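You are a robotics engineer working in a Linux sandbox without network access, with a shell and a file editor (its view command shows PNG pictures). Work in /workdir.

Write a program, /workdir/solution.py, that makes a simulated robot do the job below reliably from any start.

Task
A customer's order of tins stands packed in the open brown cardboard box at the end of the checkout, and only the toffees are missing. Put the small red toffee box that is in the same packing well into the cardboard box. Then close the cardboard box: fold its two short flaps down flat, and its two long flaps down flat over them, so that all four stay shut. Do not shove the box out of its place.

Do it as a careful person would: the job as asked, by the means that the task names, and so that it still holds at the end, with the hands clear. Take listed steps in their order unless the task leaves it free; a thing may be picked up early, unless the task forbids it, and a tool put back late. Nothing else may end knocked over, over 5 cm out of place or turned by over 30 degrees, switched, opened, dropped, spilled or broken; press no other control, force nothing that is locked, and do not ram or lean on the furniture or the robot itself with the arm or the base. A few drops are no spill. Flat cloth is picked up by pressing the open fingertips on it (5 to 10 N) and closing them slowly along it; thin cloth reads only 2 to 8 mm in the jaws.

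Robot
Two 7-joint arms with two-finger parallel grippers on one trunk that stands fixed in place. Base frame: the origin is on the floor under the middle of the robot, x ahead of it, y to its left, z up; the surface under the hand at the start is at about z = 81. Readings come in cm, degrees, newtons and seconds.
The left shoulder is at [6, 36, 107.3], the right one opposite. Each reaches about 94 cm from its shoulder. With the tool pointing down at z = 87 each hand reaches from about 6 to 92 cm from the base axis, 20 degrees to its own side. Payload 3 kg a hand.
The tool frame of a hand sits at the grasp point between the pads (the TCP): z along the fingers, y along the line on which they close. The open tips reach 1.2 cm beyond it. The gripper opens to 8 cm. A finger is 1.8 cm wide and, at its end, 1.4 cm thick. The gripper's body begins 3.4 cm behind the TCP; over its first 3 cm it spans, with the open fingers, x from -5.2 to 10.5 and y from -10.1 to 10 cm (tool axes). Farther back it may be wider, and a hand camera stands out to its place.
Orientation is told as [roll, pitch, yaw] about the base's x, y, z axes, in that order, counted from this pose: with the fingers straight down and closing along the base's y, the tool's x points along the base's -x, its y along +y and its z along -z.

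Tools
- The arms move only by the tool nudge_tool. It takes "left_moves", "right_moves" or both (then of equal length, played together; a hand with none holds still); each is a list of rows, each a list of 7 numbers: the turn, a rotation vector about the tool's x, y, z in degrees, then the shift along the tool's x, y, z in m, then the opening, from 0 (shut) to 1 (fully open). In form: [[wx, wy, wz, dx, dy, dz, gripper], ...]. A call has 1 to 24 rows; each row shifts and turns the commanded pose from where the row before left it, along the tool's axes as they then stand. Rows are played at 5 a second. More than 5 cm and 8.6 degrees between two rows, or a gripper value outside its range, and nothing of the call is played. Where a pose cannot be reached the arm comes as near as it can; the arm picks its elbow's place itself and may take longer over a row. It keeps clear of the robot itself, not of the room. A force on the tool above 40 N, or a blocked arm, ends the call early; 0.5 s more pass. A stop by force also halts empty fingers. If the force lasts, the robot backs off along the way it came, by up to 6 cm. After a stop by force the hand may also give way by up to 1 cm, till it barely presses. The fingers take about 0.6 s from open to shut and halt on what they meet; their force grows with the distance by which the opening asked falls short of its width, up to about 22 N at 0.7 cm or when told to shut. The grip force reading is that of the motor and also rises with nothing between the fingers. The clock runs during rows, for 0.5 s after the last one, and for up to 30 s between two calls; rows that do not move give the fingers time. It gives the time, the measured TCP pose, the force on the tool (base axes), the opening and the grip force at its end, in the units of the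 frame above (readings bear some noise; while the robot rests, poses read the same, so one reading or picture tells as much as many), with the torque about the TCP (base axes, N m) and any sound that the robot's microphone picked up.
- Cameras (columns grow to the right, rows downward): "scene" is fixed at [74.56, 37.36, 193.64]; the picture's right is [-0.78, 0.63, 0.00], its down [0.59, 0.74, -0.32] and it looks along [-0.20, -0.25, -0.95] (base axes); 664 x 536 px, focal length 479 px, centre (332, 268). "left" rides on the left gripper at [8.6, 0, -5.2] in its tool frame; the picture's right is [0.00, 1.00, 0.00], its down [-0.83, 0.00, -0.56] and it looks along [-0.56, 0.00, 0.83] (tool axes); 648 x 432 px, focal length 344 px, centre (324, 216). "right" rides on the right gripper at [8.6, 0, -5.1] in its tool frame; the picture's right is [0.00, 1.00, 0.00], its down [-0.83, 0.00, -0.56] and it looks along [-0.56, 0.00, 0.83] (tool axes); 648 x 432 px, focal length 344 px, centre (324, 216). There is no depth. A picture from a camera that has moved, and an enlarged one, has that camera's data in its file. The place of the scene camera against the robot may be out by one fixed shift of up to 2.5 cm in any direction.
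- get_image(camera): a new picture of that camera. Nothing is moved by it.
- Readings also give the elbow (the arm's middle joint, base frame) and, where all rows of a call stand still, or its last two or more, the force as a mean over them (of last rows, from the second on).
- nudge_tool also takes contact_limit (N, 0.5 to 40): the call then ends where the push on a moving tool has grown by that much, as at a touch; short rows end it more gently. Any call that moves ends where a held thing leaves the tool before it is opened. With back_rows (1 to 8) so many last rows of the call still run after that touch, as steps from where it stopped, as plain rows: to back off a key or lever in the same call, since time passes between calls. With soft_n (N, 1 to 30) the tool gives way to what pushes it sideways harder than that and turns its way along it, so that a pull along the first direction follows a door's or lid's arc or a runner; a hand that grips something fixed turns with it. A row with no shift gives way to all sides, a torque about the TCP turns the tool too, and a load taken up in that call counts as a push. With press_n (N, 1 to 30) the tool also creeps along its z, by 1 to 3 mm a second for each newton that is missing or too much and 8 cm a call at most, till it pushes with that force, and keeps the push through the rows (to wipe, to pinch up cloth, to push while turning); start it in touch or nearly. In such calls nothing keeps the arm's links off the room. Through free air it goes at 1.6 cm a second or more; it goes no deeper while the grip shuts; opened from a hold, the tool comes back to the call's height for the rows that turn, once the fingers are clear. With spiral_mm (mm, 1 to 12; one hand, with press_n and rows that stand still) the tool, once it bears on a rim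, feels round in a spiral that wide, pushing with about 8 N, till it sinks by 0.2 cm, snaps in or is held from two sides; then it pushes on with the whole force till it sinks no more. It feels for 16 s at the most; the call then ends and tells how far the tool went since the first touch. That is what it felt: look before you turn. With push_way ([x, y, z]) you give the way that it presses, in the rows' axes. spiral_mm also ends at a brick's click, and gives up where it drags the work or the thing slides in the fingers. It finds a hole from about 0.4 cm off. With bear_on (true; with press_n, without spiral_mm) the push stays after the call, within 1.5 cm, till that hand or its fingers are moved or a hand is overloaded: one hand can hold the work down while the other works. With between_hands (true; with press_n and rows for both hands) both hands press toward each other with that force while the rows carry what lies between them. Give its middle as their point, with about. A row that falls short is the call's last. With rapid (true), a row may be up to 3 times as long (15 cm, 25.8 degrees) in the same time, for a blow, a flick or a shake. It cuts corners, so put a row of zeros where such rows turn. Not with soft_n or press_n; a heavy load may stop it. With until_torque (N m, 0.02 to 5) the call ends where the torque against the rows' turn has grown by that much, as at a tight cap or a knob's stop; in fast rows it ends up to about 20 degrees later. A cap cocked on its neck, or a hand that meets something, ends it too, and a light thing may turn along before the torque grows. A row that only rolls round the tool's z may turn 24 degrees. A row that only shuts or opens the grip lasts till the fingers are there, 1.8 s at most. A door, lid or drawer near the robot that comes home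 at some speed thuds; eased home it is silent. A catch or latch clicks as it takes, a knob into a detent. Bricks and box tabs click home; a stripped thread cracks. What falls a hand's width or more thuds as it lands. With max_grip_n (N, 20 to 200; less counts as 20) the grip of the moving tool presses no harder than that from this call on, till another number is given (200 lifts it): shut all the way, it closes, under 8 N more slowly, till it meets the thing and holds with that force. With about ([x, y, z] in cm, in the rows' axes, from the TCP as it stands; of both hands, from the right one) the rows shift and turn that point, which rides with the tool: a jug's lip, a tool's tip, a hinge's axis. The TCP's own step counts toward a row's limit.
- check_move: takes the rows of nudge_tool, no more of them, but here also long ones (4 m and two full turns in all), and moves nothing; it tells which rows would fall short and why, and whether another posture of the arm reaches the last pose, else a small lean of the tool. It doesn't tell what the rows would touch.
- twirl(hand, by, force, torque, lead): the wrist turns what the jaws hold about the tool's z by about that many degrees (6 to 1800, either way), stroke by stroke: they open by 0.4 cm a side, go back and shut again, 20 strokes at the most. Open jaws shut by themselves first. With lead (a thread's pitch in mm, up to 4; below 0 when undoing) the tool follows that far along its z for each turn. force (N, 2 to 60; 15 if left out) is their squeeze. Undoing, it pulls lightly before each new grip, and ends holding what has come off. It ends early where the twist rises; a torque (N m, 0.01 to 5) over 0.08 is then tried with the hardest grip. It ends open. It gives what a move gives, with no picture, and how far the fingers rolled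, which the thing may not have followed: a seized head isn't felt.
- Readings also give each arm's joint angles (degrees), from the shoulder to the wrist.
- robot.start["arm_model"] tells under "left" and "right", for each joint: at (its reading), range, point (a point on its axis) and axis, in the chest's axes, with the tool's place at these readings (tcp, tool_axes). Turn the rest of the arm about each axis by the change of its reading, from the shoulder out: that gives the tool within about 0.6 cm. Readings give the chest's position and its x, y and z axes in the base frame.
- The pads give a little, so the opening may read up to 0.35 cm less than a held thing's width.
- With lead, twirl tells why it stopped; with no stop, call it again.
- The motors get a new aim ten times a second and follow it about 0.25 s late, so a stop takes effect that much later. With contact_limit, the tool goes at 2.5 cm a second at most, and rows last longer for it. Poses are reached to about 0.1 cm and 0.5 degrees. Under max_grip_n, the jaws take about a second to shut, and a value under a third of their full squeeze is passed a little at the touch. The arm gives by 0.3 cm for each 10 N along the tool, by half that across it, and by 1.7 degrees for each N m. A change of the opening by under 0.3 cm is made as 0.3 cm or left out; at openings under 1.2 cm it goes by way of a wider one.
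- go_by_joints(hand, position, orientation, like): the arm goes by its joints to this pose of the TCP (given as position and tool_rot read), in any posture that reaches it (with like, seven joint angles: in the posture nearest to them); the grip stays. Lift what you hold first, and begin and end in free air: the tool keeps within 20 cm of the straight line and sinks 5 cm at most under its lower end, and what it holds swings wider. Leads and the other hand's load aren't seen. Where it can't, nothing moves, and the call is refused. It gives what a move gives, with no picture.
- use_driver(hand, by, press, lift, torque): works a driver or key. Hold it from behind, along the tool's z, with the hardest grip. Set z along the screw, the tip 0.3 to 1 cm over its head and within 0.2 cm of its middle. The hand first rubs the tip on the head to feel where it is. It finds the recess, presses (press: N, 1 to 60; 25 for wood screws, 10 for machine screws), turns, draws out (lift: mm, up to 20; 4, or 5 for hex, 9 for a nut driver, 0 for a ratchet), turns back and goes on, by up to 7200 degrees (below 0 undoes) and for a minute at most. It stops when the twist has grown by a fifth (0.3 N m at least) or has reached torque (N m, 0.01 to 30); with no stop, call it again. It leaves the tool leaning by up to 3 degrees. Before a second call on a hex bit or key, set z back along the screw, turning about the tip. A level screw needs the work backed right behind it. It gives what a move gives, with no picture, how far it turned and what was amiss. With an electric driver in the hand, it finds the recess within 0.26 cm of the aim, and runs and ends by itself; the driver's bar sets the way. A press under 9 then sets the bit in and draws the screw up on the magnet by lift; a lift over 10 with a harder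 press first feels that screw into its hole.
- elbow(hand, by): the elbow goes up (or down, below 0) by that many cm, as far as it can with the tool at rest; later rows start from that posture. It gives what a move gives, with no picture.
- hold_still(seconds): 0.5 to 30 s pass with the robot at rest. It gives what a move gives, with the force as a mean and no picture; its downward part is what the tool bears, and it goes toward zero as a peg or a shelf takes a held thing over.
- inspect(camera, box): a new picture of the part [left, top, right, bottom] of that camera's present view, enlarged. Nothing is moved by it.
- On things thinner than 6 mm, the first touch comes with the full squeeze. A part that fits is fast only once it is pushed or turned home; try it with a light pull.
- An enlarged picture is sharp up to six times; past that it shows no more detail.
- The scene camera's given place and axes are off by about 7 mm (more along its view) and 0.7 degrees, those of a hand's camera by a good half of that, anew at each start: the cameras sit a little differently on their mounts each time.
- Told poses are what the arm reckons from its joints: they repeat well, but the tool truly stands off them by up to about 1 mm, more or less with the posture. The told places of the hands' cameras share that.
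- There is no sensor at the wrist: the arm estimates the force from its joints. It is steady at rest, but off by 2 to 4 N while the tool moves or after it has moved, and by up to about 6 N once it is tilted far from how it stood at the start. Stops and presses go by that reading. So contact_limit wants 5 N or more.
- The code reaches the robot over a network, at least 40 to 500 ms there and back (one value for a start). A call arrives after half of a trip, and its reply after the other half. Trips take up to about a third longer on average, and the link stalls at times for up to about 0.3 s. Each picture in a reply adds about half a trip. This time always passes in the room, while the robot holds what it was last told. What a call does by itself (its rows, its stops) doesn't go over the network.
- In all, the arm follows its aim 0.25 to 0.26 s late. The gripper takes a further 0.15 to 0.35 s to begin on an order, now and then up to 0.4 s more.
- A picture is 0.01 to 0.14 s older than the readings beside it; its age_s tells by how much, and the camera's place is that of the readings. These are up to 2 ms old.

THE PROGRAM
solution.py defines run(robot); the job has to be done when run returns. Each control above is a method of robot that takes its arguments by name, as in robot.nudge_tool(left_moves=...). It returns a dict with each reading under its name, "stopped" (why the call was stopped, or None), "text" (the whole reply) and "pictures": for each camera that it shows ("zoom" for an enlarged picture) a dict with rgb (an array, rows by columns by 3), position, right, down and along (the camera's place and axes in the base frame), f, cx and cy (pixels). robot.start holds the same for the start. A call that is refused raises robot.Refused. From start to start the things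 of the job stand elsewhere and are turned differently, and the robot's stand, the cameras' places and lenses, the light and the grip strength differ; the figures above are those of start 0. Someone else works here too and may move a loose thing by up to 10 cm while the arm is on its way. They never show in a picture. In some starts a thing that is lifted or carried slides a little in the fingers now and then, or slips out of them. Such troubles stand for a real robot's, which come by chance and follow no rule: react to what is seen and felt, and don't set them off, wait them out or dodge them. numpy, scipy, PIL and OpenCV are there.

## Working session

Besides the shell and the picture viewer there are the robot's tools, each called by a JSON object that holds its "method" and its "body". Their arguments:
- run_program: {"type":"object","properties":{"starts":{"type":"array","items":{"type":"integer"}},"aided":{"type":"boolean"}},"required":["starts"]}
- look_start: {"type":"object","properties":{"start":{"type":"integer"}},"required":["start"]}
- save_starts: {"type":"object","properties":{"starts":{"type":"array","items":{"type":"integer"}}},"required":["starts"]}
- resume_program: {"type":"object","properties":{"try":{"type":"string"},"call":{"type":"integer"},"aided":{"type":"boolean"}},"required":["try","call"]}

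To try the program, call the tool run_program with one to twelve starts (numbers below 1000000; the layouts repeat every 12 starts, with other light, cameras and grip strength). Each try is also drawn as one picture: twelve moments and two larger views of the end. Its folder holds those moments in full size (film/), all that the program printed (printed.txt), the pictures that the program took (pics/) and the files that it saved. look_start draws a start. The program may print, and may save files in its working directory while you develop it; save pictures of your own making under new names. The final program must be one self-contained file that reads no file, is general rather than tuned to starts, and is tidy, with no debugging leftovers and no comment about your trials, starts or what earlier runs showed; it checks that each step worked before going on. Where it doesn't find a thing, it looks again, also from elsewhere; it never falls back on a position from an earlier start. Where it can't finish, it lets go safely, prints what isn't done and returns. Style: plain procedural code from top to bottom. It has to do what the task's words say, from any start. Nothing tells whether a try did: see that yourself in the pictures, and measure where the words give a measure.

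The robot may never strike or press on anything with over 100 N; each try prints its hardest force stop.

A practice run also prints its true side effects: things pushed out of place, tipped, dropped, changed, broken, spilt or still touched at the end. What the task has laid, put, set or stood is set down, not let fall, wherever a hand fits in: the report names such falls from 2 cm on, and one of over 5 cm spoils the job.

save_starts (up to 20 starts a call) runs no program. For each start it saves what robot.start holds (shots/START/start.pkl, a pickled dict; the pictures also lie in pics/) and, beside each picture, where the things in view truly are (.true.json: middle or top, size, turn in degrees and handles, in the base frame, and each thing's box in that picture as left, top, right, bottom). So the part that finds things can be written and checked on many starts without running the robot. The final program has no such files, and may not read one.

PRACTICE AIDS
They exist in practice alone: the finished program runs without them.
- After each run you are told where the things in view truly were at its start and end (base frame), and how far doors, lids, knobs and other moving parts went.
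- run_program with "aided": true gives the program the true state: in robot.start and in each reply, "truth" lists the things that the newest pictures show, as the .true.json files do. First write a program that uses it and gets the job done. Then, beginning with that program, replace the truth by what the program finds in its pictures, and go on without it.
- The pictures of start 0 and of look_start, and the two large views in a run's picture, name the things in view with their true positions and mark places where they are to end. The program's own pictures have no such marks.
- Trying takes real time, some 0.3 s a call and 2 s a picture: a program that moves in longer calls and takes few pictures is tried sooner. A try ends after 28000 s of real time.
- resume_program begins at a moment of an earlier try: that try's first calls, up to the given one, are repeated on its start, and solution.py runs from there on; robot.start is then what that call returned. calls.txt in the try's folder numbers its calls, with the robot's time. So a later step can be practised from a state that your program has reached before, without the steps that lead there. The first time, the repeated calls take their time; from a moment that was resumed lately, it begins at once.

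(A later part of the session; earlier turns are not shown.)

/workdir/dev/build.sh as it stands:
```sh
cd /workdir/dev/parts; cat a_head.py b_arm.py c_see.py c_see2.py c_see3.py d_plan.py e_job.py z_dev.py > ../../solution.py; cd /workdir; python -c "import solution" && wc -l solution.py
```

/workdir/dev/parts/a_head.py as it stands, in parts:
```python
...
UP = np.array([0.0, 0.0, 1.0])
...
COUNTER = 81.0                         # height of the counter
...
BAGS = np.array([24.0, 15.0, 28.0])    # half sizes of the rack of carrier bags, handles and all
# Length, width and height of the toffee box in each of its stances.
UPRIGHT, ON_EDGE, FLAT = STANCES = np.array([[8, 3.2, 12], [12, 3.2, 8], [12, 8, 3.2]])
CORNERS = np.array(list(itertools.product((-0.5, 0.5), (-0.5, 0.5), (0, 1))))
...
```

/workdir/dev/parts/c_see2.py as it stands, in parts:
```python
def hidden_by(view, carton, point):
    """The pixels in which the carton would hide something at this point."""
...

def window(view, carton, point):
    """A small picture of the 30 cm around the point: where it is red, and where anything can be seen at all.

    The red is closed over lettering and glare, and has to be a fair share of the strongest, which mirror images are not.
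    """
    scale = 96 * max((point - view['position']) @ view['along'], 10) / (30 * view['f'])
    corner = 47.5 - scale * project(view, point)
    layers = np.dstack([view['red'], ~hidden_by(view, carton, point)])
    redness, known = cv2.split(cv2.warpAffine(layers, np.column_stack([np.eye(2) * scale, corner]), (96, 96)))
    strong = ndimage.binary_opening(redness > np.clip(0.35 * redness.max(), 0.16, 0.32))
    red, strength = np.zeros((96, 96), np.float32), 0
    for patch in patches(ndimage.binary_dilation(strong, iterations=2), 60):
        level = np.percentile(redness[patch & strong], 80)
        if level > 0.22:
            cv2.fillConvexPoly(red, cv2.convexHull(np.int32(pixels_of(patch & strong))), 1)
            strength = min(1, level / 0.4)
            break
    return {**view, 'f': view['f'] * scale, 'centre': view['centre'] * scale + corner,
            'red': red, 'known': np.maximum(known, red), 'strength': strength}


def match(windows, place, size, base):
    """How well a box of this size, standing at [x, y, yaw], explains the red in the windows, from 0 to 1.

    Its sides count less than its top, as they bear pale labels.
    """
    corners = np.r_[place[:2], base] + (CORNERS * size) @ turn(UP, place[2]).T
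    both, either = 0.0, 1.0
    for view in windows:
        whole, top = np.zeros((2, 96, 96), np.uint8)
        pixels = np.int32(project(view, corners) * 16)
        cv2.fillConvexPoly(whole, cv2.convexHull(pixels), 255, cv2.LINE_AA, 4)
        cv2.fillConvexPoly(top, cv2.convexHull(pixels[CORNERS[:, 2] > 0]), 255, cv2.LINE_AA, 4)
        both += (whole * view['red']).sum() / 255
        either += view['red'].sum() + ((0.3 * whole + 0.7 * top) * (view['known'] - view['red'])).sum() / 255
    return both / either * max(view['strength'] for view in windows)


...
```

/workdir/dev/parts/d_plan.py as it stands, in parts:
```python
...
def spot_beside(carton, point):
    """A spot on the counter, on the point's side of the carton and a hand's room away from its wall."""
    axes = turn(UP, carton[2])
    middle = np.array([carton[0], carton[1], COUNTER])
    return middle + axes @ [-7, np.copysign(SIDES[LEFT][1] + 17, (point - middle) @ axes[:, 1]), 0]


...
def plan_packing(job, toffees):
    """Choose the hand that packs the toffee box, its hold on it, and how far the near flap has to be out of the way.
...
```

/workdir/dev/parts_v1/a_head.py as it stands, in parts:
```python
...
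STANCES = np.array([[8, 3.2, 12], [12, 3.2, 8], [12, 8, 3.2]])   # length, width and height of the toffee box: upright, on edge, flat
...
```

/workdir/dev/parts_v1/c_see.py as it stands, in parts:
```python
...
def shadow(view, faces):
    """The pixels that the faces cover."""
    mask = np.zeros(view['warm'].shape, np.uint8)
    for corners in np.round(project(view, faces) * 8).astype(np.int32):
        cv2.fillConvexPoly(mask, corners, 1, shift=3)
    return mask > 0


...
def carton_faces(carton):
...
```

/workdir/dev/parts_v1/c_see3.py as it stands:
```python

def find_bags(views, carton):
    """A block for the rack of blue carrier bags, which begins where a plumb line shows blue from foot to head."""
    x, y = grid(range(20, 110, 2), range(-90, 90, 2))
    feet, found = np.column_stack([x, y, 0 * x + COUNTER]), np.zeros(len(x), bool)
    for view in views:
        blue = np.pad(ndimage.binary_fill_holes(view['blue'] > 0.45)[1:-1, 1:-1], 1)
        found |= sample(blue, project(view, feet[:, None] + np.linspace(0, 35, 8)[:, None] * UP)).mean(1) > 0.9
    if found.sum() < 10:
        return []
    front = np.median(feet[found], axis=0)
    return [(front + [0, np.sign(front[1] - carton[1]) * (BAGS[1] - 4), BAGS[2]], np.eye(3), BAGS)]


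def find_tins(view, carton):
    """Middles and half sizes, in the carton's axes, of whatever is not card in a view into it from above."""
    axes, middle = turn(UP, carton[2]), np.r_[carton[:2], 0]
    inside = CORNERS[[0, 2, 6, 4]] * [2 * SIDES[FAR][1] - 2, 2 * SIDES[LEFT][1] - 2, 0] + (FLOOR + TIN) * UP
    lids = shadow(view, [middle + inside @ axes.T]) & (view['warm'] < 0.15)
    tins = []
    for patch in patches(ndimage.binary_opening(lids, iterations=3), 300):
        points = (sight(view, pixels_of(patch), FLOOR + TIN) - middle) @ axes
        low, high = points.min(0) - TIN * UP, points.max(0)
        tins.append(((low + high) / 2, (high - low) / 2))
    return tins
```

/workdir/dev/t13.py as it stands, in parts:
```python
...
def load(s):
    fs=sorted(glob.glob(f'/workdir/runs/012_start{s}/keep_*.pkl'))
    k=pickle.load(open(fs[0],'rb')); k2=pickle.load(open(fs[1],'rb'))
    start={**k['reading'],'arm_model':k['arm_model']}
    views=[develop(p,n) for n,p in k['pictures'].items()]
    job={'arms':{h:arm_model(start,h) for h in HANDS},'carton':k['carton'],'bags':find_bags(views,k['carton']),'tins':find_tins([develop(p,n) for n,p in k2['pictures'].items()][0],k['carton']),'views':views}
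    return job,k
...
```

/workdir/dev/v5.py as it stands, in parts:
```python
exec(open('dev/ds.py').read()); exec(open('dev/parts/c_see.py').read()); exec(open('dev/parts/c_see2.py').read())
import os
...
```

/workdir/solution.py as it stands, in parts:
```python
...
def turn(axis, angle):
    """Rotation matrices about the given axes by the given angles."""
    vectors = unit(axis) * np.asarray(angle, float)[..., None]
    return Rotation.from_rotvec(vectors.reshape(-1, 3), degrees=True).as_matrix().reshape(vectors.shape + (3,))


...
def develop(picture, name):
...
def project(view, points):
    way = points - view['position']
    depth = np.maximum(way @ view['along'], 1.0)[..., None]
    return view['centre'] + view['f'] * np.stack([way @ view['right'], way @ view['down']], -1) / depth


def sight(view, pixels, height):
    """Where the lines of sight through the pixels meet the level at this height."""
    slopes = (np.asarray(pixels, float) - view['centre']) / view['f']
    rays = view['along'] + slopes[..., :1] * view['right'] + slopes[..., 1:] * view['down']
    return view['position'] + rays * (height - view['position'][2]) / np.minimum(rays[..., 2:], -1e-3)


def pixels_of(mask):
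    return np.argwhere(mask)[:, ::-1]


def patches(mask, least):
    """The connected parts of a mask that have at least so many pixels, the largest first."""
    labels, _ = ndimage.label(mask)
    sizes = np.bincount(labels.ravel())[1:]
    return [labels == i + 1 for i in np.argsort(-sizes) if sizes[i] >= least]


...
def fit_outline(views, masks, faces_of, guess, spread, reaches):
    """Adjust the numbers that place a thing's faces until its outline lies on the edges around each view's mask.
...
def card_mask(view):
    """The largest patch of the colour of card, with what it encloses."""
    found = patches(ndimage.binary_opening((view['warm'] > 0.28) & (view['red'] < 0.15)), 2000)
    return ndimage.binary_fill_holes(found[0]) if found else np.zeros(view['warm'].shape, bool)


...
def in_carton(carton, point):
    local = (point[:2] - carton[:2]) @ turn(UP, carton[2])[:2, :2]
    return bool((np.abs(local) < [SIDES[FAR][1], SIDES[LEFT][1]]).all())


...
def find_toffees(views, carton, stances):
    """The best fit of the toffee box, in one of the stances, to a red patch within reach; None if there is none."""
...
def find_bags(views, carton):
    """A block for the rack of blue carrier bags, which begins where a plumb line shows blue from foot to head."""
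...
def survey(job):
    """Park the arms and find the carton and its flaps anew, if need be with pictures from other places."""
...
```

View /workdir/dev/a.png

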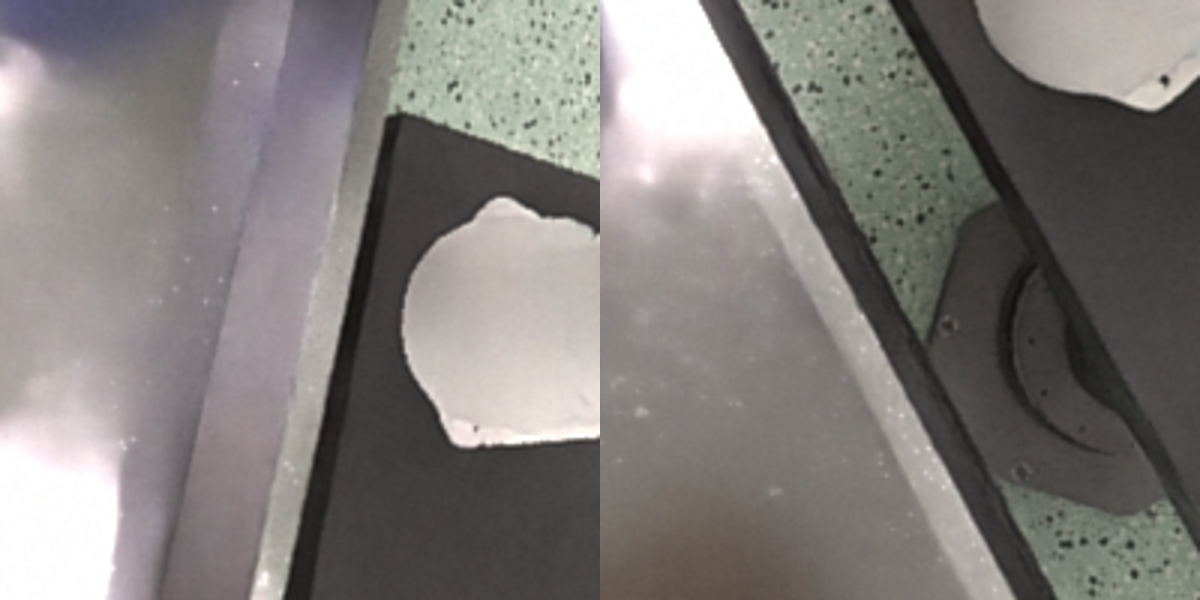

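```bash
cd /workdir && bash dev/build.sh && cat > dev/t15.py <<'E'
import pickle,glob,sys,numpy as np
sys.path.insert(0,'/workdir')
import solution as S
from PIL import Image
tiles=[];seen=set()
for f in sorted(glob.glob('runs/029_start*/keep_*survey.pkl')):
    k=pickle.load(open(f,'rb')); t=k['toffee']
    if not t or t['tilt']<45 or S.in_carton(k['carton'],np.array(t['centre'])): continue
    key=(f[:16],round(t['centre'][0]/5),round(t['centre'][1]/5))
    if key in seen: continue
    seen.add(key); row=[]
    for n in ('scene','right'):
        v=S.develop(k['pictures'][n],n); u=S.project(v,np.array(t['centre'])).astype(int)
        row.append(Image.fromarray(k['pictures'][n]['rgb']).crop((u[0]-54,u[1]-54,u[0]+54,u[1]+54)).resize((162,162),Image.BICUBIC))
    tiles+=row; print(f,t['centre'],t['yaw'])
o=Image.new('RGB',(162*8,162*((len(tiles)+7)//8)))
for i,t in enumerate(tiles): o.paste(t,(162*(i%8),162*(i//8)))
o.save('dev/a.png')
E
python dev/t15.py
```

```text
1148 solution.py
runs/029_start49/keep_05_survey.pkl [66.4, -12.3, 82.6] 143.0
runs/029_start49/keep_06_survey.pkl [57.6, -21.0, 82.6] 129.0
runs/029_start49/keep_07_survey.pkl [57.4, -20.9, 82.6] 111.0
runs/029_start50/keep_04_survey.pkl [72.6, -30.7, 85.0] -119.0
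runs/029_start50/keep_05_survey.pkl [55.5, -15.3, 85.0] -3.0
runs/029_start50/keep_08_survey.pkl [57.8, -19.1, 85.0] 85.0
runs/029_start51/keep_04_survey.pkl [60.6, -5.6, 85.0] -21.0
runs/029_start52/keep_05_survey.pkl [75.9, -27.8, 85.0] -16.0
runs/029_start52/keep_06_survey.pkl [61.5, -12.1, 85.0] -177.0
runs/029_start52/keep_08_survey.pkl [61.3, -14.0, 85.0] -28.0
runs/029_start54/keep_07_survey.pkl [66.5, -45.4, 82.6] 43.0
runs/029_start54/keep_08_survey.pkl [56.0, -29.0, 82.6] 43.0
runs/029_start55/keep_05_survey.pkl [36.9, -43.7, 82.6] 109.0
runs/029_start56/keep_05_survey.pkl [37.1, -29.8, 82.6] 68.0
runs/029_start57/keep_05_survey.pkl [74.2, -26.4, 86.3] 91.0
runs/029_start57/keep_06_survey.pkl [63.5, -28.9, 82.6] 77.0
runs/029_start58/keep_05_survey.pkl [45.1, -6.1, 85.0] -64.0
runs/029_start59/keep_04_survey.pkl [64.8, -16.2, 82.6] 52.0
runs/029_start59/keep_05_survey.pkl [63.0, -8.8, 82.6] 68.0
```

View /workdir/dev/a.png

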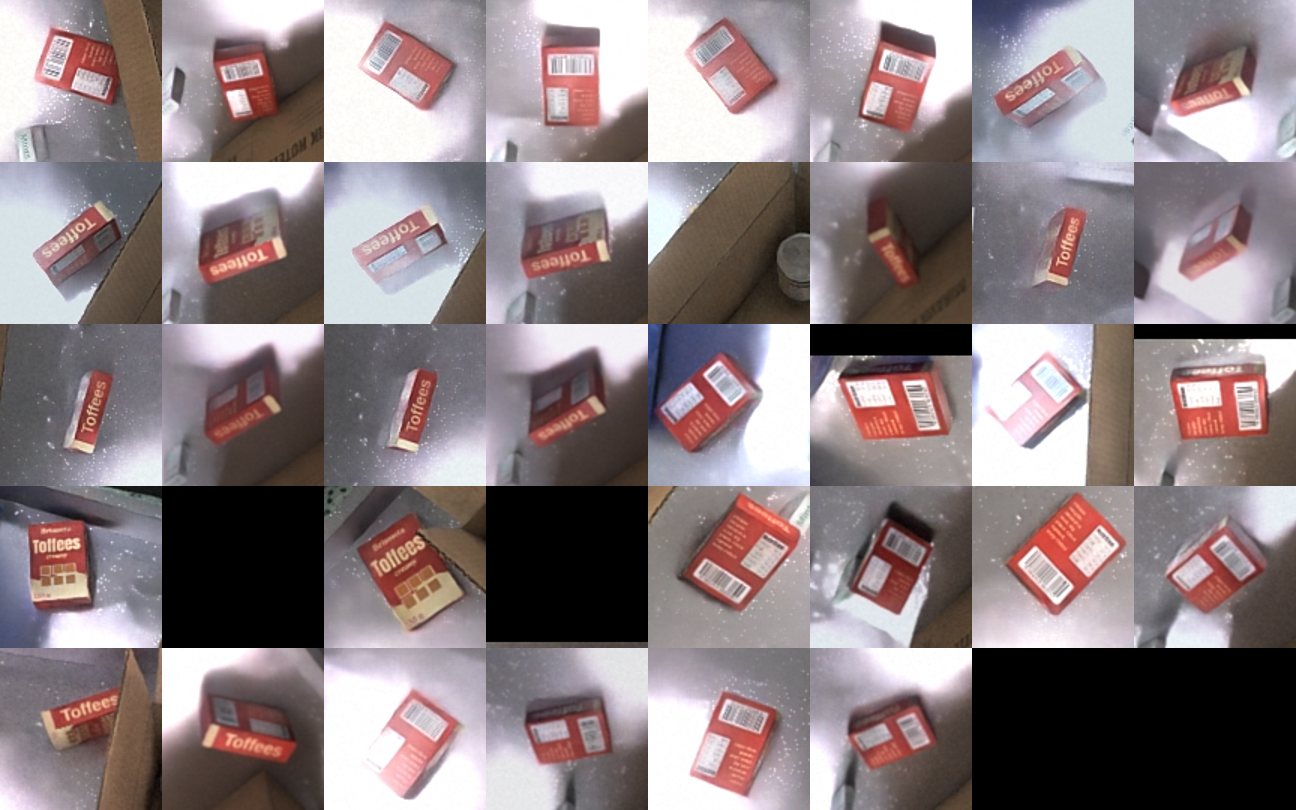

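```bash
cd /workdir && cat dev/t13.py | head -40; ls runs/009_start36 | head -30; cat > dev/t16.py <<'E'
import pickle,glob,sys,numpy as np
sys.path.insert(0,'/workdir')
import solution as S
from scipy import ndimage
from PIL import Image
tiles=[]
for d in sorted(glob.glob('runs/009_start*'))+sorted(glob.glob('runs/029_start*')):
    ks=sorted(glob.glob(d+'/keep_*.pkl'))[:2]
    views=[]
    for f in ks:
        k=pickle.load(open(f,'rb')); views+=[(S.develop(p,n),p['rgb']) for n,p in k['pictures'].items()]
    c=k['carton']; R=S.turn(S.UP,c[2]); out=[]
    for v,rgb in views[:4]:
        g=np.minimum(-v['blue'],-(v['warm']+v['blue']))
        m=ndimage.binary_opening(ndimage.median_filter(g,5)>0.06,iterations=2)
        m=sum(S.patches(m,800),np.zeros_like(m))
        P=(S.sight(v,S.pixels_of(m),90)-np.r_[c[:2],0])@R
        P=P[(P[:,0]<0)&(P[:,1]<0)&(P[:,1]>-55)]
        out.append(round(float(np.sort(P[:,0])[-20]),1) if len(P)>100 else None)
        im=rgb.copy(); im[m]=[255,0,255]; tiles.append(Image.fromarray(im).resize((162,108)))
    print(d,out)
o=Image.new('RGB',(162*8,108*((len(tiles)+7)//8)))
for i,t in enumerate(tiles): o.paste(t,(162*(i%8),108*(i//8)))
o.save('dev/a.png')
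E
python dev/t16.py
```

```text
import sys,pickle,glob,time; sys.path.insert(0,'/workdir')
from solution import *
import solution as S
def load(s):
    fs=sorted(glob.glob(f'/workdir/runs/012_start{s}/keep_*.pkl'))
    k=pickle.load(open(fs[0],'rb')); k2=pickle.load(open(fs[1],'rb'))
    start={**k['reading'],'arm_model':k['arm_model']}
    views=[develop(p,n) for n,p in k['pictures'].items()]
    job={'arms':{h:arm_model(start,h) for h in HANDS},'carton':k['carton'],'bags':find_bags(views,k['carton']),'tins':find_tins([develop(p,n) for n,p in k2['pictures'].items()][0],k['carton']),'views':views}
    return job,k
if __name__=='__main__':
  for s in range(48,60):
    job,k=load(s)
    for near in (7,53):
        job['carton'][3]=near
        spot=spot_beside(job['carton'],np.array(k['toffee']['centre']))
        flat={'top':spot+3.2*UP,'yaw':job['carton'][2],'size':STANCES[2]}
        hold=hold_on(flat['size'],-25); h2={**hold,'tilt':65,'height':6,'yaws':range(150,211,15)}
        out=[]
        for h in HANDS:
            p=plan_pick(job,h,flat,hold,[0],[0]); d=plan_set_down(job,h,h2,spot[None])
            out.append(f"{h} pick {p['room']:.1f} ({p['score']:.1f}) down {d['room']:.1f} {d.get('joints') if d['room']>0 else ''}")
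        pk=plan_packing(job,{'top':spot+12*UP,'yaw':job['carton'][2]+90,'size':STANCES[0]})
        pe=plan_packing(job,{'top':spot+8*UP,'yaw':job['carton'][2],'size':STANCES[1]})
        print(s,near,spot[:2],*out,'| then',round(pk['room'],1),'edge',round(pe['room'],1),flush=True)
calls.txt
film.png
keep_01_survey.pkl
keep_02_near.pkl
keep_03_close.pkl
keep_04_held.pkl
keep_05_placed.pkl
keep_06_survey.pkl
keep_07_survey.pkl
keep_08_survey.pkl
keep_09_survey.pkl
keep_10_survey.pkl
printed.txt
solution.py
runs/009_start36 [None, -38.3, -34.1, -42.6]
runs/009_start37 [None, None, None, None]
runs/009_start38 [-37.2, None, -37.9, None]
runs/009_start39 [-35.6, None, None, None]
runs/009_start40 [-32.7, None, -34.6, -32.7]
runs/009_start41 [None, None, None, None]
runs/009_start42 [None, -37.4, None, None]
runs/009_start43 [-38.1, None, None, -38.0]
runs/009_start44 [-35.1, None, None, None]
runs/009_start45 [-41.3, None, None, -41.3]
runs/009_start46 [-35.6, None, -41.6, None]
runs/009_start47 [-35.1, -38.1, -43.9, -34.8]
runs/029_start48 [None, -37.6, -33.5, None]
runs/029_start49 [None, None, -40.7, None]
runs/029_start50 [None, None, -39.4, None]
runs/029_start51 [-34.1, -38.2, None, None]
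runs/029_start52 [None, None, -35.8, None]
runs/029_start53 [-32.9, -41.4, None, None]
runs/029_start54 [None, None, None, None]
runs/029_start55 [-34.7, None, None, None]
runs/029_start56 [-33.6, None, None, None]
runs/029_start57 [None, None, None, None]
runs/029_start58 [-37.3, -38.9, -42.0, None]
runs/029_start59 [None, -38.5, None, None]
```

View /workdir/dev/a.png

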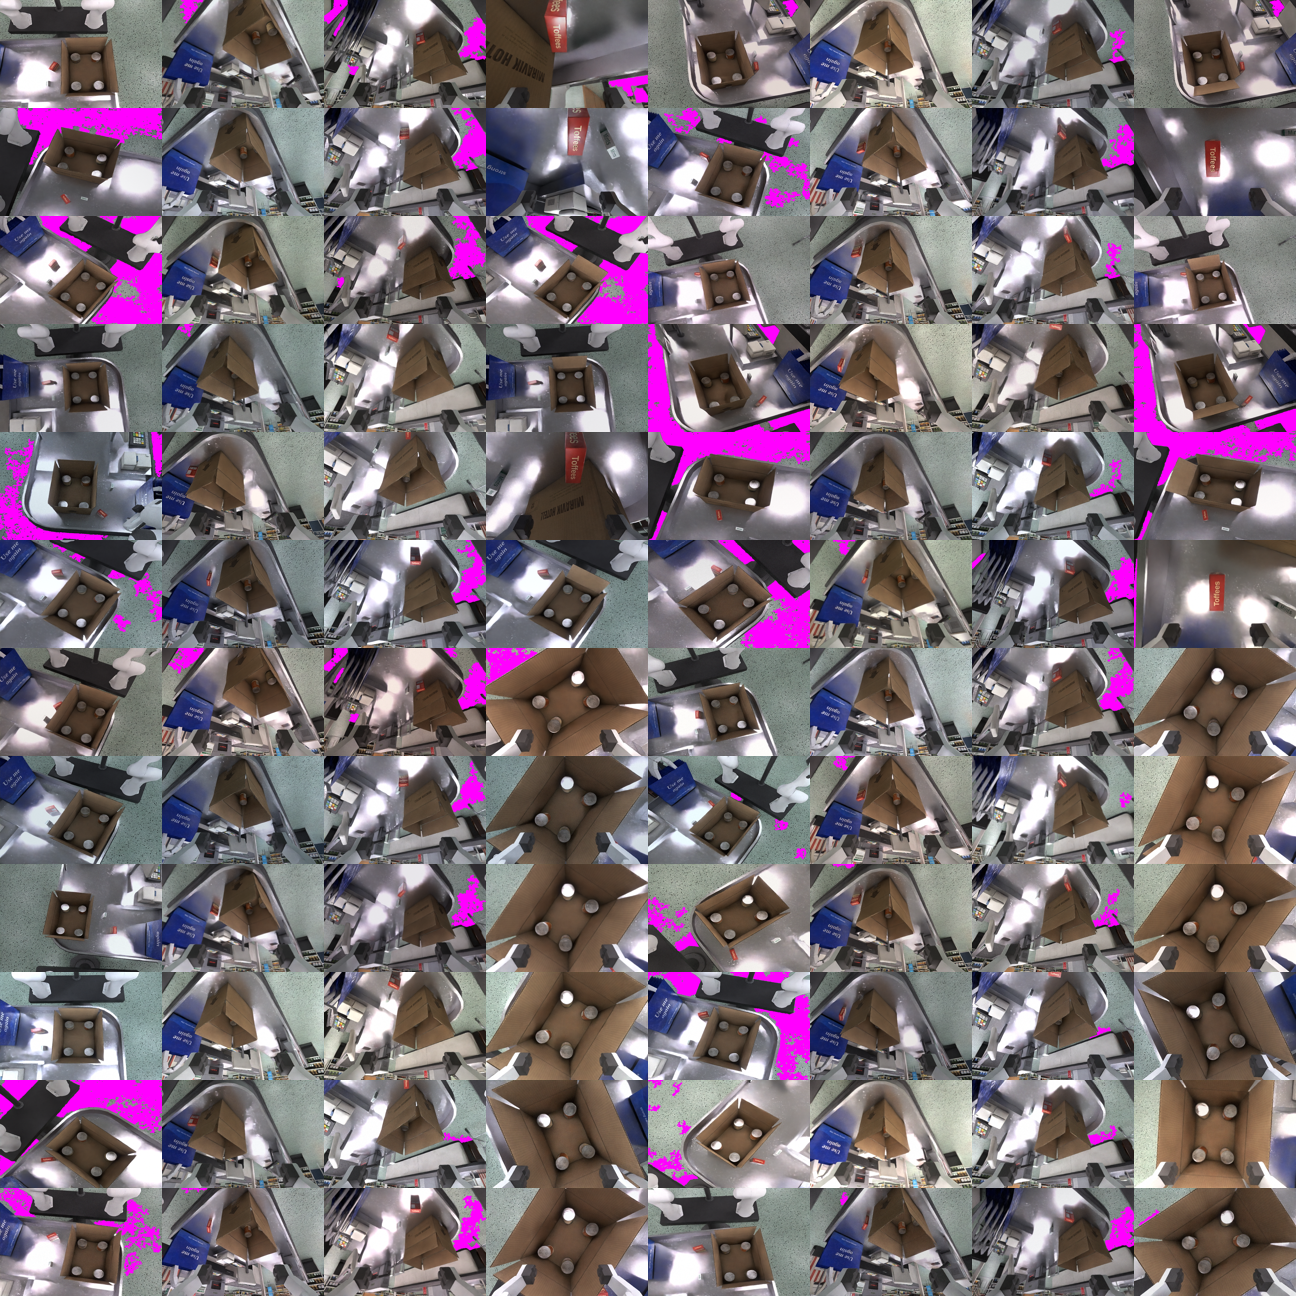

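```bash
cd /workdir && grep -h " posture" runs/012_*/log.txt runs/029_*/log.txt | sed -E 's/F\[[^]]*\] w[0-9.]+//; s/ +/ /g' | cut -c1-200; cat > dev/t17.py <<'E'
import sys; sys.path.insert(0,'/workdir/dev')
from t13 import *
from multiprocessing import Pool
def one(s):
    job,k=load(s); out=[]
    if s==48: print(job['arms']['left']['range'].T, job['arms']['right']['range'].T)
    spot=spot_beside(job['carton'],np.array(k['toffee']['centre']))
    for size in STANCES:
        r=[plan_packing(job,{'top':spot+size[2]*UP,'yaw':job['carton'][2]+y,'size':size}) for y in range(-90,90,20)]
        out.append(' '.join(f"{p['room']:4.1f}" for p in r))
    return f"{s} "+' | '.join(out)
if __name__=='__main__':
    with Pool(4) as p:
        for l in p.imap(one,range(48,60)): print(l,flush=True)
E
nproc; time OMP_NUM_THREADS=1 python dev/t17.py
```

```text
[20] posture l [ 60.3 -22.8 133. ] [ 60.2 35.7 -25.2 44.9 17.3 64.8 -182.9] [ 34.2 35.6 26.2 45.1 -20. 65.1 -171.5]
[16] posture l [ 60.3 -22.8 133. ] [ 60.4 35.2 -25.3 45.6 17.1 64.5 -182.9] [ 34.3 35.6 26.1 45. -19.8 65.3 -171.5]
[131] posture r [ 51.3 -51.5 147.1] STOP:stopped (right hand): the force on the tool passed its limit [ 23.2 20.6 -43.2 59.4 -0.4 100.9 73.1] [ 14.1 -8.2 -30.9 68.8 2.5 104.2 41. ]
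2
48  2.2  2.2  2.2  2.2  2.2  2.2  2.2  2.2  2.2 |  2.2  2.2  2.2  2.2  2.2  2.2  2.2  2.2  2.2 | -1.9  2.2  2.2  2.2  2.2  2.2  2.2  2.2  2.2
49  3.2  3.2  3.2  3.0  3.4  3.4  3.4  3.1  2.9 |  2.8  2.2  2.8  2.3  2.3  2.3  2.3  2.3  2.8 |  3.2  2.4  3.2  3.2  3.2  3.2  3.2  3.2  3.2
50  2.7  2.7  2.7  2.7  2.7  2.7  2.7  2.7  2.7 |  2.4  2.4  2.4  2.4  2.4  2.4  2.4  2.4  2.4 |  2.7  1.0  2.7  2.7  2.7  2.7  2.7  2.7  2.7
51  2.5  3.1  2.5  2.5  2.5  2.5  2.5  2.5  2.5 |  2.6  2.0  2.6  2.6  2.6  2.3  2.3  2.3  2.6 | -2.4  2.4  2.5  2.5  2.5  2.5  2.5  2.5  2.5
52  3.0  3.0  3.0  3.0  3.0  3.0  3.0  3.0  3.0 |  2.5  2.5  2.5  2.5  2.5  2.5  2.5  2.5  2.5 |  3.0  2.4  3.0  3.0  3.0  3.0  3.0  3.0  3.0
53  3.0  2.8  2.9  3.2  3.0  3.0  3.0  3.2  3.2 |  2.4  2.4  2.2  2.2  2.2  2.3  2.3  2.5  2.5 |  3.0  2.4  3.0  3.0  3.0  3.0  3.0  3.0  3.0
54  3.0  3.0  3.0  3.0  3.0  3.0  3.0  3.0  3.0 |  2.4  2.4  2.4  2.4  2.4  2.4  2.4  2.4  2.4 |  3.1  2.4  3.1  3.1  3.1  3.1  3.1  3.1  3.1
55  3.0  3.0  3.0  3.0  3.0  3.0  3.0  3.0  3.0 |  2.3  2.3  2.3  2.3  2.3  2.3  2.3  2.3  2.3 |  2.4  2.4  2.4  2.4  2.4  2.4  2.4  2.4  2.4
56  2.8  2.8  2.8  2.8  2.8  2.8  2.8  2.8  2.8 |  2.6  2.6  2.6  2.6  2.6  2.6  2.6  2.6  2.6 |  1.7 -inf  3.1  3.1  3.1  3.1  3.1  3.1  2.7
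57  3.2  3.2  3.2  3.2  3.2  3.2  3.2  3.2  3.2 |  1.6  1.6  1.6  1.6  1.6  1.6  1.6  1.6  1.6 |  3.2  2.4  3.2  3.2  3.2  3.2  3.2  3.2  3.2
58  3.1  3.1  3.1  3.1  3.1  3.1  3.1  3.1  3.1 |  2.7  2.7  2.7  2.7  2.7  2.7  2.7  2.7  2.7 |  3.1  2.4  3.1  3.1  3.1  3.1  3.1  3.1  3.1
59  2.3  2.7  2.4  2.4  2.4  2.4  2.4  2.4  2.4 |  2.8  2.8  2.8  2.8  2.8  2.8  2.8  2.8  2.8 | -3.0  2.4  2.4  2.4  2.4  2.4  2.4  2.4  2.4
[[-164.  -99. -164.    6. -164.  -33. -209.]
 [ 164.   99.  164.  174.  164.  179.  119.]] [[-164.  -99. -164.    6. -164.  -33. -209.]
 [ 164.   99.  164.  174.  164.  179.  119.]]
real	6m35.173s
user	12m47.332s
sys	0m0.334s
```

```bash
cd /workdir && cp -r dev/parts dev/parts_v2 && cat > dev/t18.py <<'E'
import pickle,glob,sys,numpy as np
sys.path.insert(0,'/workdir')
import solution as S
from multiprocessing import Pool
def one(f):
    k=pickle.load(open(f,'rb')); t=k['toffee']; c=k['carton']
    if not t or c is None or (c[3:]<-60).any(): return None
    z=t['centre'][2]-(0.6 if S.in_carton(c,np.array(t['centre'])) else 0)
    st=int(np.argmin(np.abs(81+S.STANCES[:,2]/2-z)))
    views=[S.develop(p,n) for n,p in k['pictures'].items()]
    if k['tag']=='survey':
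        c2,shifts,share=S.fit_outline(views,[S.card_mask(v) for v in views],S.carton_faces,c,[5,5,10,10,10,10,10],(10,6,4))
        views=[{**v,'position':v['position']+s} for v,s in zip(views,shifts)]
        r=S.find_toffees(views,c2,S.STANCES)
    else: r=S.find_toffees(views,c,[S.STANCES[st]])
    name=f[5:8]+f[14:16]+f[21:-4]
    if not r: return name,st,None
    return name,st,int(np.argmin(np.abs(S.STANCES[:,2]-r['size'][2]))),round(float(np.linalg.norm(r['top'][:2]-t['centre'][:2])),1),round(float(r['match']),2),S.in_carton(c,np.array(t['centre']))
if __name__=='__main__':
    fs=sorted(f for pat in sys.argv[2:] for f in glob.glob(f'runs/{pat}/keep_*') if f.endswith(('survey.pkl','near.pkl')))
    with Pool(2) as p: R=[r for r in p.map(one,fs,4) if r]
    pickle.dump(R,open(sys.argv[1],'wb'))
E
bash dev/build.sh; time OMP_NUM_THREADS=1 python dev/t18.py /tmp/before.pkl '029_*' '012_*' '02[678]_*'
```

```text
1148 solution.py
real	0m26.682s
user	0m51.215s
sys	0m0.675s
```

```bash
cd /workdir && python - <<'E'
p='dev/parts/c_see2.py'; s=open(p).read()
old=s[s.index('def window('):s.index('def match(')]
new='''def window(view, carton, point):
    """A small picture of the 30 cm around the point: where it shows the toffee box, and where anything can be seen at all.

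    The red has to be a fair share of the strongest, which mirror images are not. It is joined with the cream
    that touches it, and closed over lettering and glare.
    """
    scale = 96 * max((point - view['position']) @ view['along'], 10) / (30 * view['f'])
    corner = 47.5 - scale * project(view, point)
    card = ndimage.maximum_filter(shadow(view, carton_faces(carton)), 21)
    layers = np.dstack([view['red'], view['warm'] * ~card, view['tone'][..., 0], ~hidden_by(view, carton, point)])
    redness, warmth, tone, known = cv2.split(cv2.warpAffine(layers, np.column_stack([np.eye(2) * scale, corner]), (96, 96)))
    strong = ndimage.binary_opening(redness > np.clip(0.35 * redness.max(), 0.16, 0.32))
    red, strength = np.zeros((96, 96), np.float32), 0
    for patch in patches(ndimage.binary_dilation(strong, iterations=2), 60):
        level = np.percentile(redness[patch & strong], 80)
        if level > 0.22:
            cream = ndimage.binary_opening((warmth > 0.25) & (tone > np.median(tone[patch & strong])))
            whole = ndimage.binary_propagation(patch, mask=patch | cream) & (strong | cream)
            cv2.fillConvexPoly(red, cv2.convexHull(np.int32(pixels_of(whole))), 1)
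            strength = min(1, level / 0.4)
            break
    return {**view, 'f': view['f'] * scale, 'centre': view['centre'] * scale + corner,
            'red': red, 'known': np.maximum(known, red), 'strength': strength}


'''
open(p,'w').write(s.replace(old,new))
E
cat > dev/t19.py <<'E'
import pickle,sys,numpy as np
A=pickle.load(open(sys.argv[1],'rb'));B=pickle.load(open(sys.argv[2],'rb'))
for st in range(3):
    for tag in ('survey','near'):
        print(st,tag,*[(len(e:=[r for r in X if r[1]==st and tag in r[0]]),'none',sum(r[2] is None for r in e),'wrong',sum(r[2] not in (None,st) for r in e),np.round([np.mean(d:=[r[3] for r in e if r[2] is not None]),max(d),np.mean([r[4] for r in e if r[2] is not None])],2)) for X in (A,B)])
for a,b in zip(A,B):
    if a[2]!=b[2] or b[2]!=b[1] or abs(a[3]-b[3])>0.5 or b[3]>1.3 or b[4]<0.62: print(a,b[2:])
E
bash dev/build.sh; OMP_NUM_THREADS=1 python dev/t18.py /tmp/after.pkl '029_*' '012_*' '02[678]_*'; python dev/t19.py /tmp/before.pkl /tmp/after.pkl
```

```text
1152 solution.py
0 survey (68, 'none', 0, 'wrong', 1, array([0.43, 1.6 , 0.85])) (68, 'none', 0, 'wrong', 1, array([0.42, 1.7 , 0.85]))
0 near (27, 'none', 0, 'wrong', 0, array([0.33, 0.7 , 0.83])) (27, 'none', 0, 'wrong', 0, array([0.36, 1.  , 0.84]))
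1 survey (20, 'none', 0, 'wrong', 0, array([1.33, 1.9 , 0.72])) (20, 'none', 0, 'wrong', 0, array([0.89, 1.7 , 0.75]))
1 near (11, 'none', 1, 'wrong', 0, array([0.76, 1.3 , 0.82])) (11, 'none', 0, 'wrong', 0, array([0.47, 0.9 , 0.83]))
2 survey (28, 'none', 0, 'wrong', 2, array([1.4 , 2.3 , 0.76])) (28, 'none', 0, 'wrong', 2, array([0.72, 1.4 , 0.82]))
2 near (5, 'none', 0, 'wrong', 0, array([1.6 , 3.6 , 0.84])) (5, 'none', 0, 'wrong', 0, array([0.82, 1.3 , 0.85]))
('02745_03_near', 2, 2, 3.6, 0.92, False) (2, 0.9, 0.88, False)
('02949_09_near', 2, 2, 2.0, 0.83, False) (2, 1.3, 0.85, False)
('02950_04_survey', 1, 1, 1.5, 0.68, False) (1, 0.8, 0.71, False)
('02950_09_near', 1, None) (1, 0.2, 0.63, False)
('02950_10_survey', 1, 1, 1.9, 0.76, False) (1, 1.3, 0.77, False)
('02951_04_survey', 1, 1, 1.8, 0.67, False) (1, 0.8, 0.74, False)
('02951_06_survey', 1, 1, 1.8, 0.68, False) (1, 0.8, 0.75, False)
('02951_08_survey', 1, 1, 1.8, 0.68, False) (1, 0.7, 0.75, False)
('02951_10_survey', 1, 1, 1.7, 0.67, False) (1, 0.8, 0.74, False)
('02951_12_survey', 1, 1, 1.7, 0.6, True) (1, 1.7, 0.6, True)
('02951_13_survey', 1, 1, 1.5, 0.6, True) (1, 1.5, 0.6, True)
('02952_07_near', 1, 1, 1.3, 0.82, False) (1, 0.3, 0.85, False)
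('02952_08_survey', 1, 1, 1.7, 0.71, False) (1, 1.0, 0.73, False)
('02952_09_near', 1, 1, 1.3, 0.84, False) (1, 0.5, 0.91, False)
('02952_10_survey', 1, 1, 1.7, 0.72, False) (1, 1.1, 0.74, False)
('02952_11_near', 1, 1, 1.2, 0.82, False) (1, 0.6, 0.89, False)
('02954_08_survey', 2, 1, 1.3, 0.68, False) (1, 1.3, 0.68, False)
('02954_10_survey', 2, 1, 1.2, 0.63, False) (1, 1.4, 0.63, False)
('02955_05_survey', 2, 2, 2.1, 0.76, False) (2, 0.5, 0.91, False)
('02955_06_survey', 2, 2, 2.3, 0.75, False) (2, 0.4, 0.9, False)
('02955_07_survey', 2, 2, 2.1, 0.75, False) (2, 0.5, 0.9, False)
('02955_08_survey', 2, 2, 1.7, 0.76, False) (2, 0.5, 0.91, False)
('02955_09_survey', 2, 2, 1.8, 0.76, False) (2, 0.4, 0.91, False)
('02955_10_survey', 2, 2, 1.9, 0.76, False) (2, 0.5, 0.9, False)
('02955_11_survey', 2, 2, 1.9, 0.76, False) (2, 0.5, 0.91, False)
('02956_05_survey', 2, 2, 2.2, 0.81, False) (2, 1.0, 0.86, False)
('02956_06_survey', 2, 2, 2.2, 0.81, False) (2, 1.0, 0.87, False)
('02956_07_survey', 2, 2, 2.3, 0.8, False) (2, 1.0, 0.87, False)
('02956_08_survey', 2, 2, 2.2, 0.8, False) (2, 1.0, 0.86, False)
('02956_09_survey', 2, 2, 2.2, 0.81, False) (2, 0.9, 0.86, False)
('02956_10_survey', 2, 2, 2.2, 0.81, False) (2, 1.0, 0.86, False)
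('02956_11_survey', 2, 2, 2.3, 0.8, False) (2, 1.0, 0.86, False)
('02957_05_survey', 0, 2, 1.6, 0.75, False) (2, 1.7, 0.75, False)
('02958_05_survey', 1, 1, 1.7, 0.85, False) (1, 0.6, 0.89, False)
('02958_07_survey', 1, 1, 1.7, 0.83, True) (1, 1.7, 0.83, True)
('02958_08_survey', 1, 1, 1.7, 0.84, True) (1, 1.7, 0.84, True)
```

```bash
cd /workdir && cat > dev/t20.py <<'E'
import pickle,glob,sys,numpy as np
sys.path.insert(0,'/workdir')
import solution as S
REAR={}
for d in sorted(glob.glob('runs/0[012]*_start*')):
    for f in glob.glob(d+'/keep_*'):
        k=pickle.load(open(f,'rb')); t=k.get('truth',{}).get('folded carrier')
        if t: REAR.setdefault(int(d.split('start')[1])%12,[]).append(t['centre'][:2])
for d in sorted(glob.glob('runs/009_start*'))+sorted(glob.glob('runs/029_start*')):
    k=pickle.load(open(d+'/keep_01_survey.pkl','rb')); c=k['carton']
    views=[S.develop(p,n) for n,p in k['pictures'].items()]
    c2,shifts,share=S.fit_outline(views,[S.card_mask(v) for v in views],S.carton_faces,c,[5,5,10,10,10,10,10],(10,6,4))
    views=[{**v,'position':v['position']+s} for v,s in zip(views,shifts)]
    b=S.find_bags(views,c2); r=np.array(REAR[int(d[-2:])%12])
    print(d,b[0][0][:2]+[0,11] if b else None,'rear',r[r[:,1].argmin()],'front',r[r[:,1].argmax()], (b[0][0][:2]+[0,11]-r[r[:,1].argmin()]) if b else None)
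E
python dev/t20.py
```

```text
runs/009_start36 [ 56. -52.] rear [ 57.3 -45.7] front [ 57.2 -43.8] [-1.3 -6.3]
runs/009_start37 [ 50. -60.] rear [ 49.7 -60.3] front [ 50.2 -54.6] [0.3 0.3]
runs/009_start38 [ 50. -62.] rear [ 47.1 -61.9] front [ 47.5 -58.1] [ 2.9 -0.1]
runs/009_start39 [ 52. -56.] rear [ 62.4 -56.6] front [ 61.8 -49. ] [-10.4   0.6]
runs/009_start40 [ 52. -59.] rear [ 53.5 -60.7] front [ 54.1 -53.1] [-1.5  1.7]
runs/009_start41 [ 52. -62.] rear [ 50.7 -62.6] front [ 51.6 -55. ] [1.3 0.6]
runs/009_start42 [ 50. -58.] rear [ 51.  -60.9] front [ 51.1 -55.2] [-1.   2.9]
runs/009_start43 [ 48. -60.] rear [ 48.5 -63.8] front [ 48.5 -63.8] [-0.5  3.8]
runs/009_start44 [ 46. -64.] rear [ 45.4 -66.6] front [ 46.3 -59.1] [0.6 2.6]
runs/009_start45 [ 52. -62.] rear [ 51.1 -63.7] front [ 51.6 -56.1] [0.9 1.7]
runs/009_start46 [ 46. -54.] rear [ 53.5 -56.1] front [ 53.9 -48.5] [-7.5  2.1]
runs/009_start47 [ 54. -54.] rear [ 61.2 -53.5] front [ 60.8 -47.8] [-7.2 -0.5]
runs/029_start48 [ 50. -52.] rear [ 57.3 -45.7] front [ 57.2 -43.8] [-7.3 -6.3]
runs/029_start49 [ 50. -60.] rear [ 49.7 -60.3] front [ 50.2 -54.6] [0.3 0.3]
runs/029_start50 [ 50. -60.] rear [ 47.1 -61.9] front [ 47.5 -58.1] [2.9 1.9]
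runs/029_start51 [ 54. -54.] rear [ 62.4 -56.6] front [ 61.8 -49. ] [-8.4  2.6]
runs/029_start52 [ 48. -58.] rear [ 53.5 -60.7] front [ 54.1 -53.1] [-5.5  2.7]
runs/029_start53 [ 50. -62.] rear [ 50.7 -62.6] front [ 51.6 -55. ] [-0.7  0.6]
runs/029_start54 [ 48. -58.] rear [ 51.  -60.9] front [ 51.1 -55.2] [-3.   2.9]
runs/029_start55 [ 48. -61.] rear [ 48.5 -63.8] front [ 48.5 -63.8] [-0.5  2.8]
runs/029_start56 [ 46. -64.] rear [ 45.4 -66.6] front [ 46.3 -59.1] [0.6 2.6]
runs/029_start57 [ 50. -60.] rear [ 51.1 -63.7] front [ 51.6 -56.1] [-1.1  3.7]
runs/029_start58 [ 46. -52.] rear [ 53.5 -56.1] front [ 53.9 -48.5] [-7.5  4.1]
runs/029_start59 [ 54. -48.] rear [ 61.2 -53.5] front [ 60.8 -47.8] [-7.2  5.5]
```

```bash
cd /workdir && python - <<'E'
p='dev/parts/c_see3.py'; s=open(p).read()
old=s[s.index('def find_bags('):s.index('def find_tins(')]
new='''def find_bags(views, carton):
    """Blocks for the rack of carrier bags, which stands where the pack of bags covers the most blue and the least else."""
    axes = turn(UP, carton[2])
    gains = [np.where(view['blue'] > 0.4, 1, -1 * ~shadow(view, carton_faces(carton)))[::4, ::4] for view in views]

    def misfit(place):
        corners, total = np.r_[place, COUNTER + 1] + (CORNERS * BAGS) @ axes.T, 0
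        for view, gain in zip(views, gains):
            outline = cv2.convexHull(np.int32(project(view, corners)))
            total -= (gain * cv2.fillConvexPoly(np.zeros(gain.shape, np.uint8), outline, 1, shift=2)).sum()
        return total

    place = optimize.brute(misfit, (slice(30, 100, 5), slice(-90, 90, 5)))
    print(place, misfit(place))  # DEV
    if misfit(place) > -200:
        return []
    away = [1, np.sign(place[1] - carton[1]), 1]
    return [(np.r_[place, COUNTER] + axes @ (middle * away), axes, half) for middle, half in RACK]


'''
open(p,'w').write(s.replace(old,new))
p='dev/parts/a_head.py'; s=open(p).read()
old=s[s.index('BAGS = '):s.index('# Length, width')]
new='''RIM = 9.0                              # height of the packing well's rim
BAGS = np.array([38.0, 8.0, 40.0])     # size of the pack of blue carrier bags
# Middles and half sizes, from the foot of that pack, of the bags, their handles and the sign over them.
RACK = np.array([[[0, 0, 21], [20, 5, 21]], [[0, 0, 48], [11, 8, 8]], [[0, 6.5, 64], [9, 9, 12]]])
'''
open(p,'w').write(s.replace(old,new))
s=open('dev/t20.py').read()
s=s[:s.index("    print(d,b[0]")]+"""    print('   ',d,(b[0][0][:2]-r[r[:,1].argmin()]-[0,3.8]) if b else None)
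    for v,p in zip(views,k['pictures'].values()):
        im=p['rgb'].copy(); im[v['blue']>0.4]=[0,255,255]
        for m,ax,h in b:
            cv2.polylines(im,[cv2.convexHull(np.int32(S.project(v,m+((S.CORNERS-[0,0,.5])*2*h)@ax.T)))],True,(255,0,0),3)
        tiles.append(Image.fromarray(im).resize((216,144)))
o=Image.new('RGB',(216*6,144*6))
for i,t in enumerate(tiles[36:]): o.paste(t,(216*(i%6),144*(i//6)))
o.save('dev/a.png')
"""
s=s.replace("REAR={}","REAR={}; tiles=[]; import cv2; from PIL import Image")
open('dev/t20.py','w').write(s)
E
bash dev/build.sh; time python dev/t20.py | paste - -
```

```text
1162 solution.py
[ 61.9 -78.2] -290	    runs/009_start36 [  4.6 -36.3]
[ 49.5 -60.2] -1174	    runs/009_start37 [-0.2 -3.7]
[ 48.4 -62.5] -974	    runs/009_start38 [ 1.3 -4.4]
[ 62.3 -52.7] -1267	    runs/009_start39 [-0.1  0.1]
[ 54.1 -58.3] -1482	    runs/009_start40 [ 0.6 -1.4]
[ 51.5 -59.9] -1527	    runs/009_start41 [ 0.8 -1.1]
[ 50.6 -60.6] -1815	    runs/009_start42 [-0.4 -3.5]
[ 48.6 -64.4] -1535	    runs/009_start43 [ 0.1 -4.4]
[ 52.5 -85. ] -501	    runs/009_start44 [  7.1 -22.2]
[ 50.7 -60.9] -1175	    runs/009_start45 [-0.4 -1. ]
[ 54.3 -57.5] -1222	    runs/009_start46 [ 0.8 -5.2]
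[ 60.7 -48.4] -1145	    runs/009_start47 [-0.5  1.3]
[ 57.8 -46.5] -1392	    runs/029_start48 [ 0.5 -4.6]
[ 49.7 -59.5] -1043	    runs/029_start49 [ 0. -3.]
[ 48.  -60.3] -2332	    runs/029_start50 [ 0.9 -2.2]
[ 62.1 -51.8] -1461	    runs/029_start51 [-0.3  1. ]
[ 53.3 -61.1] -814	    runs/029_start52 [-0.2 -4.2]
[ 52.4 -62.5] -881	    runs/029_start53 [ 1.7 -3.7]
[ 49.7 -61.4] -1235	    runs/029_start54 [-1.3 -4.3]
[ 48.9 -61.7] -2125	    runs/029_start55 [ 0.4 -1.7]
[ 47.2 -64.5] -1102	    runs/029_start56 [ 1.8 -1.7]
[ 52.3 -65.8] -991	    runs/029_start57 [ 1.2 -5.9]
[ 52.2 -56.2] -553	    runs/029_start58 [-1.3 -3.9]
[ 60.1 -49.2] -555	    runs/029_start59 [-1.1  0.5]
real	0m5.794s
user	0m5.763s
sys	0m0.231s
```

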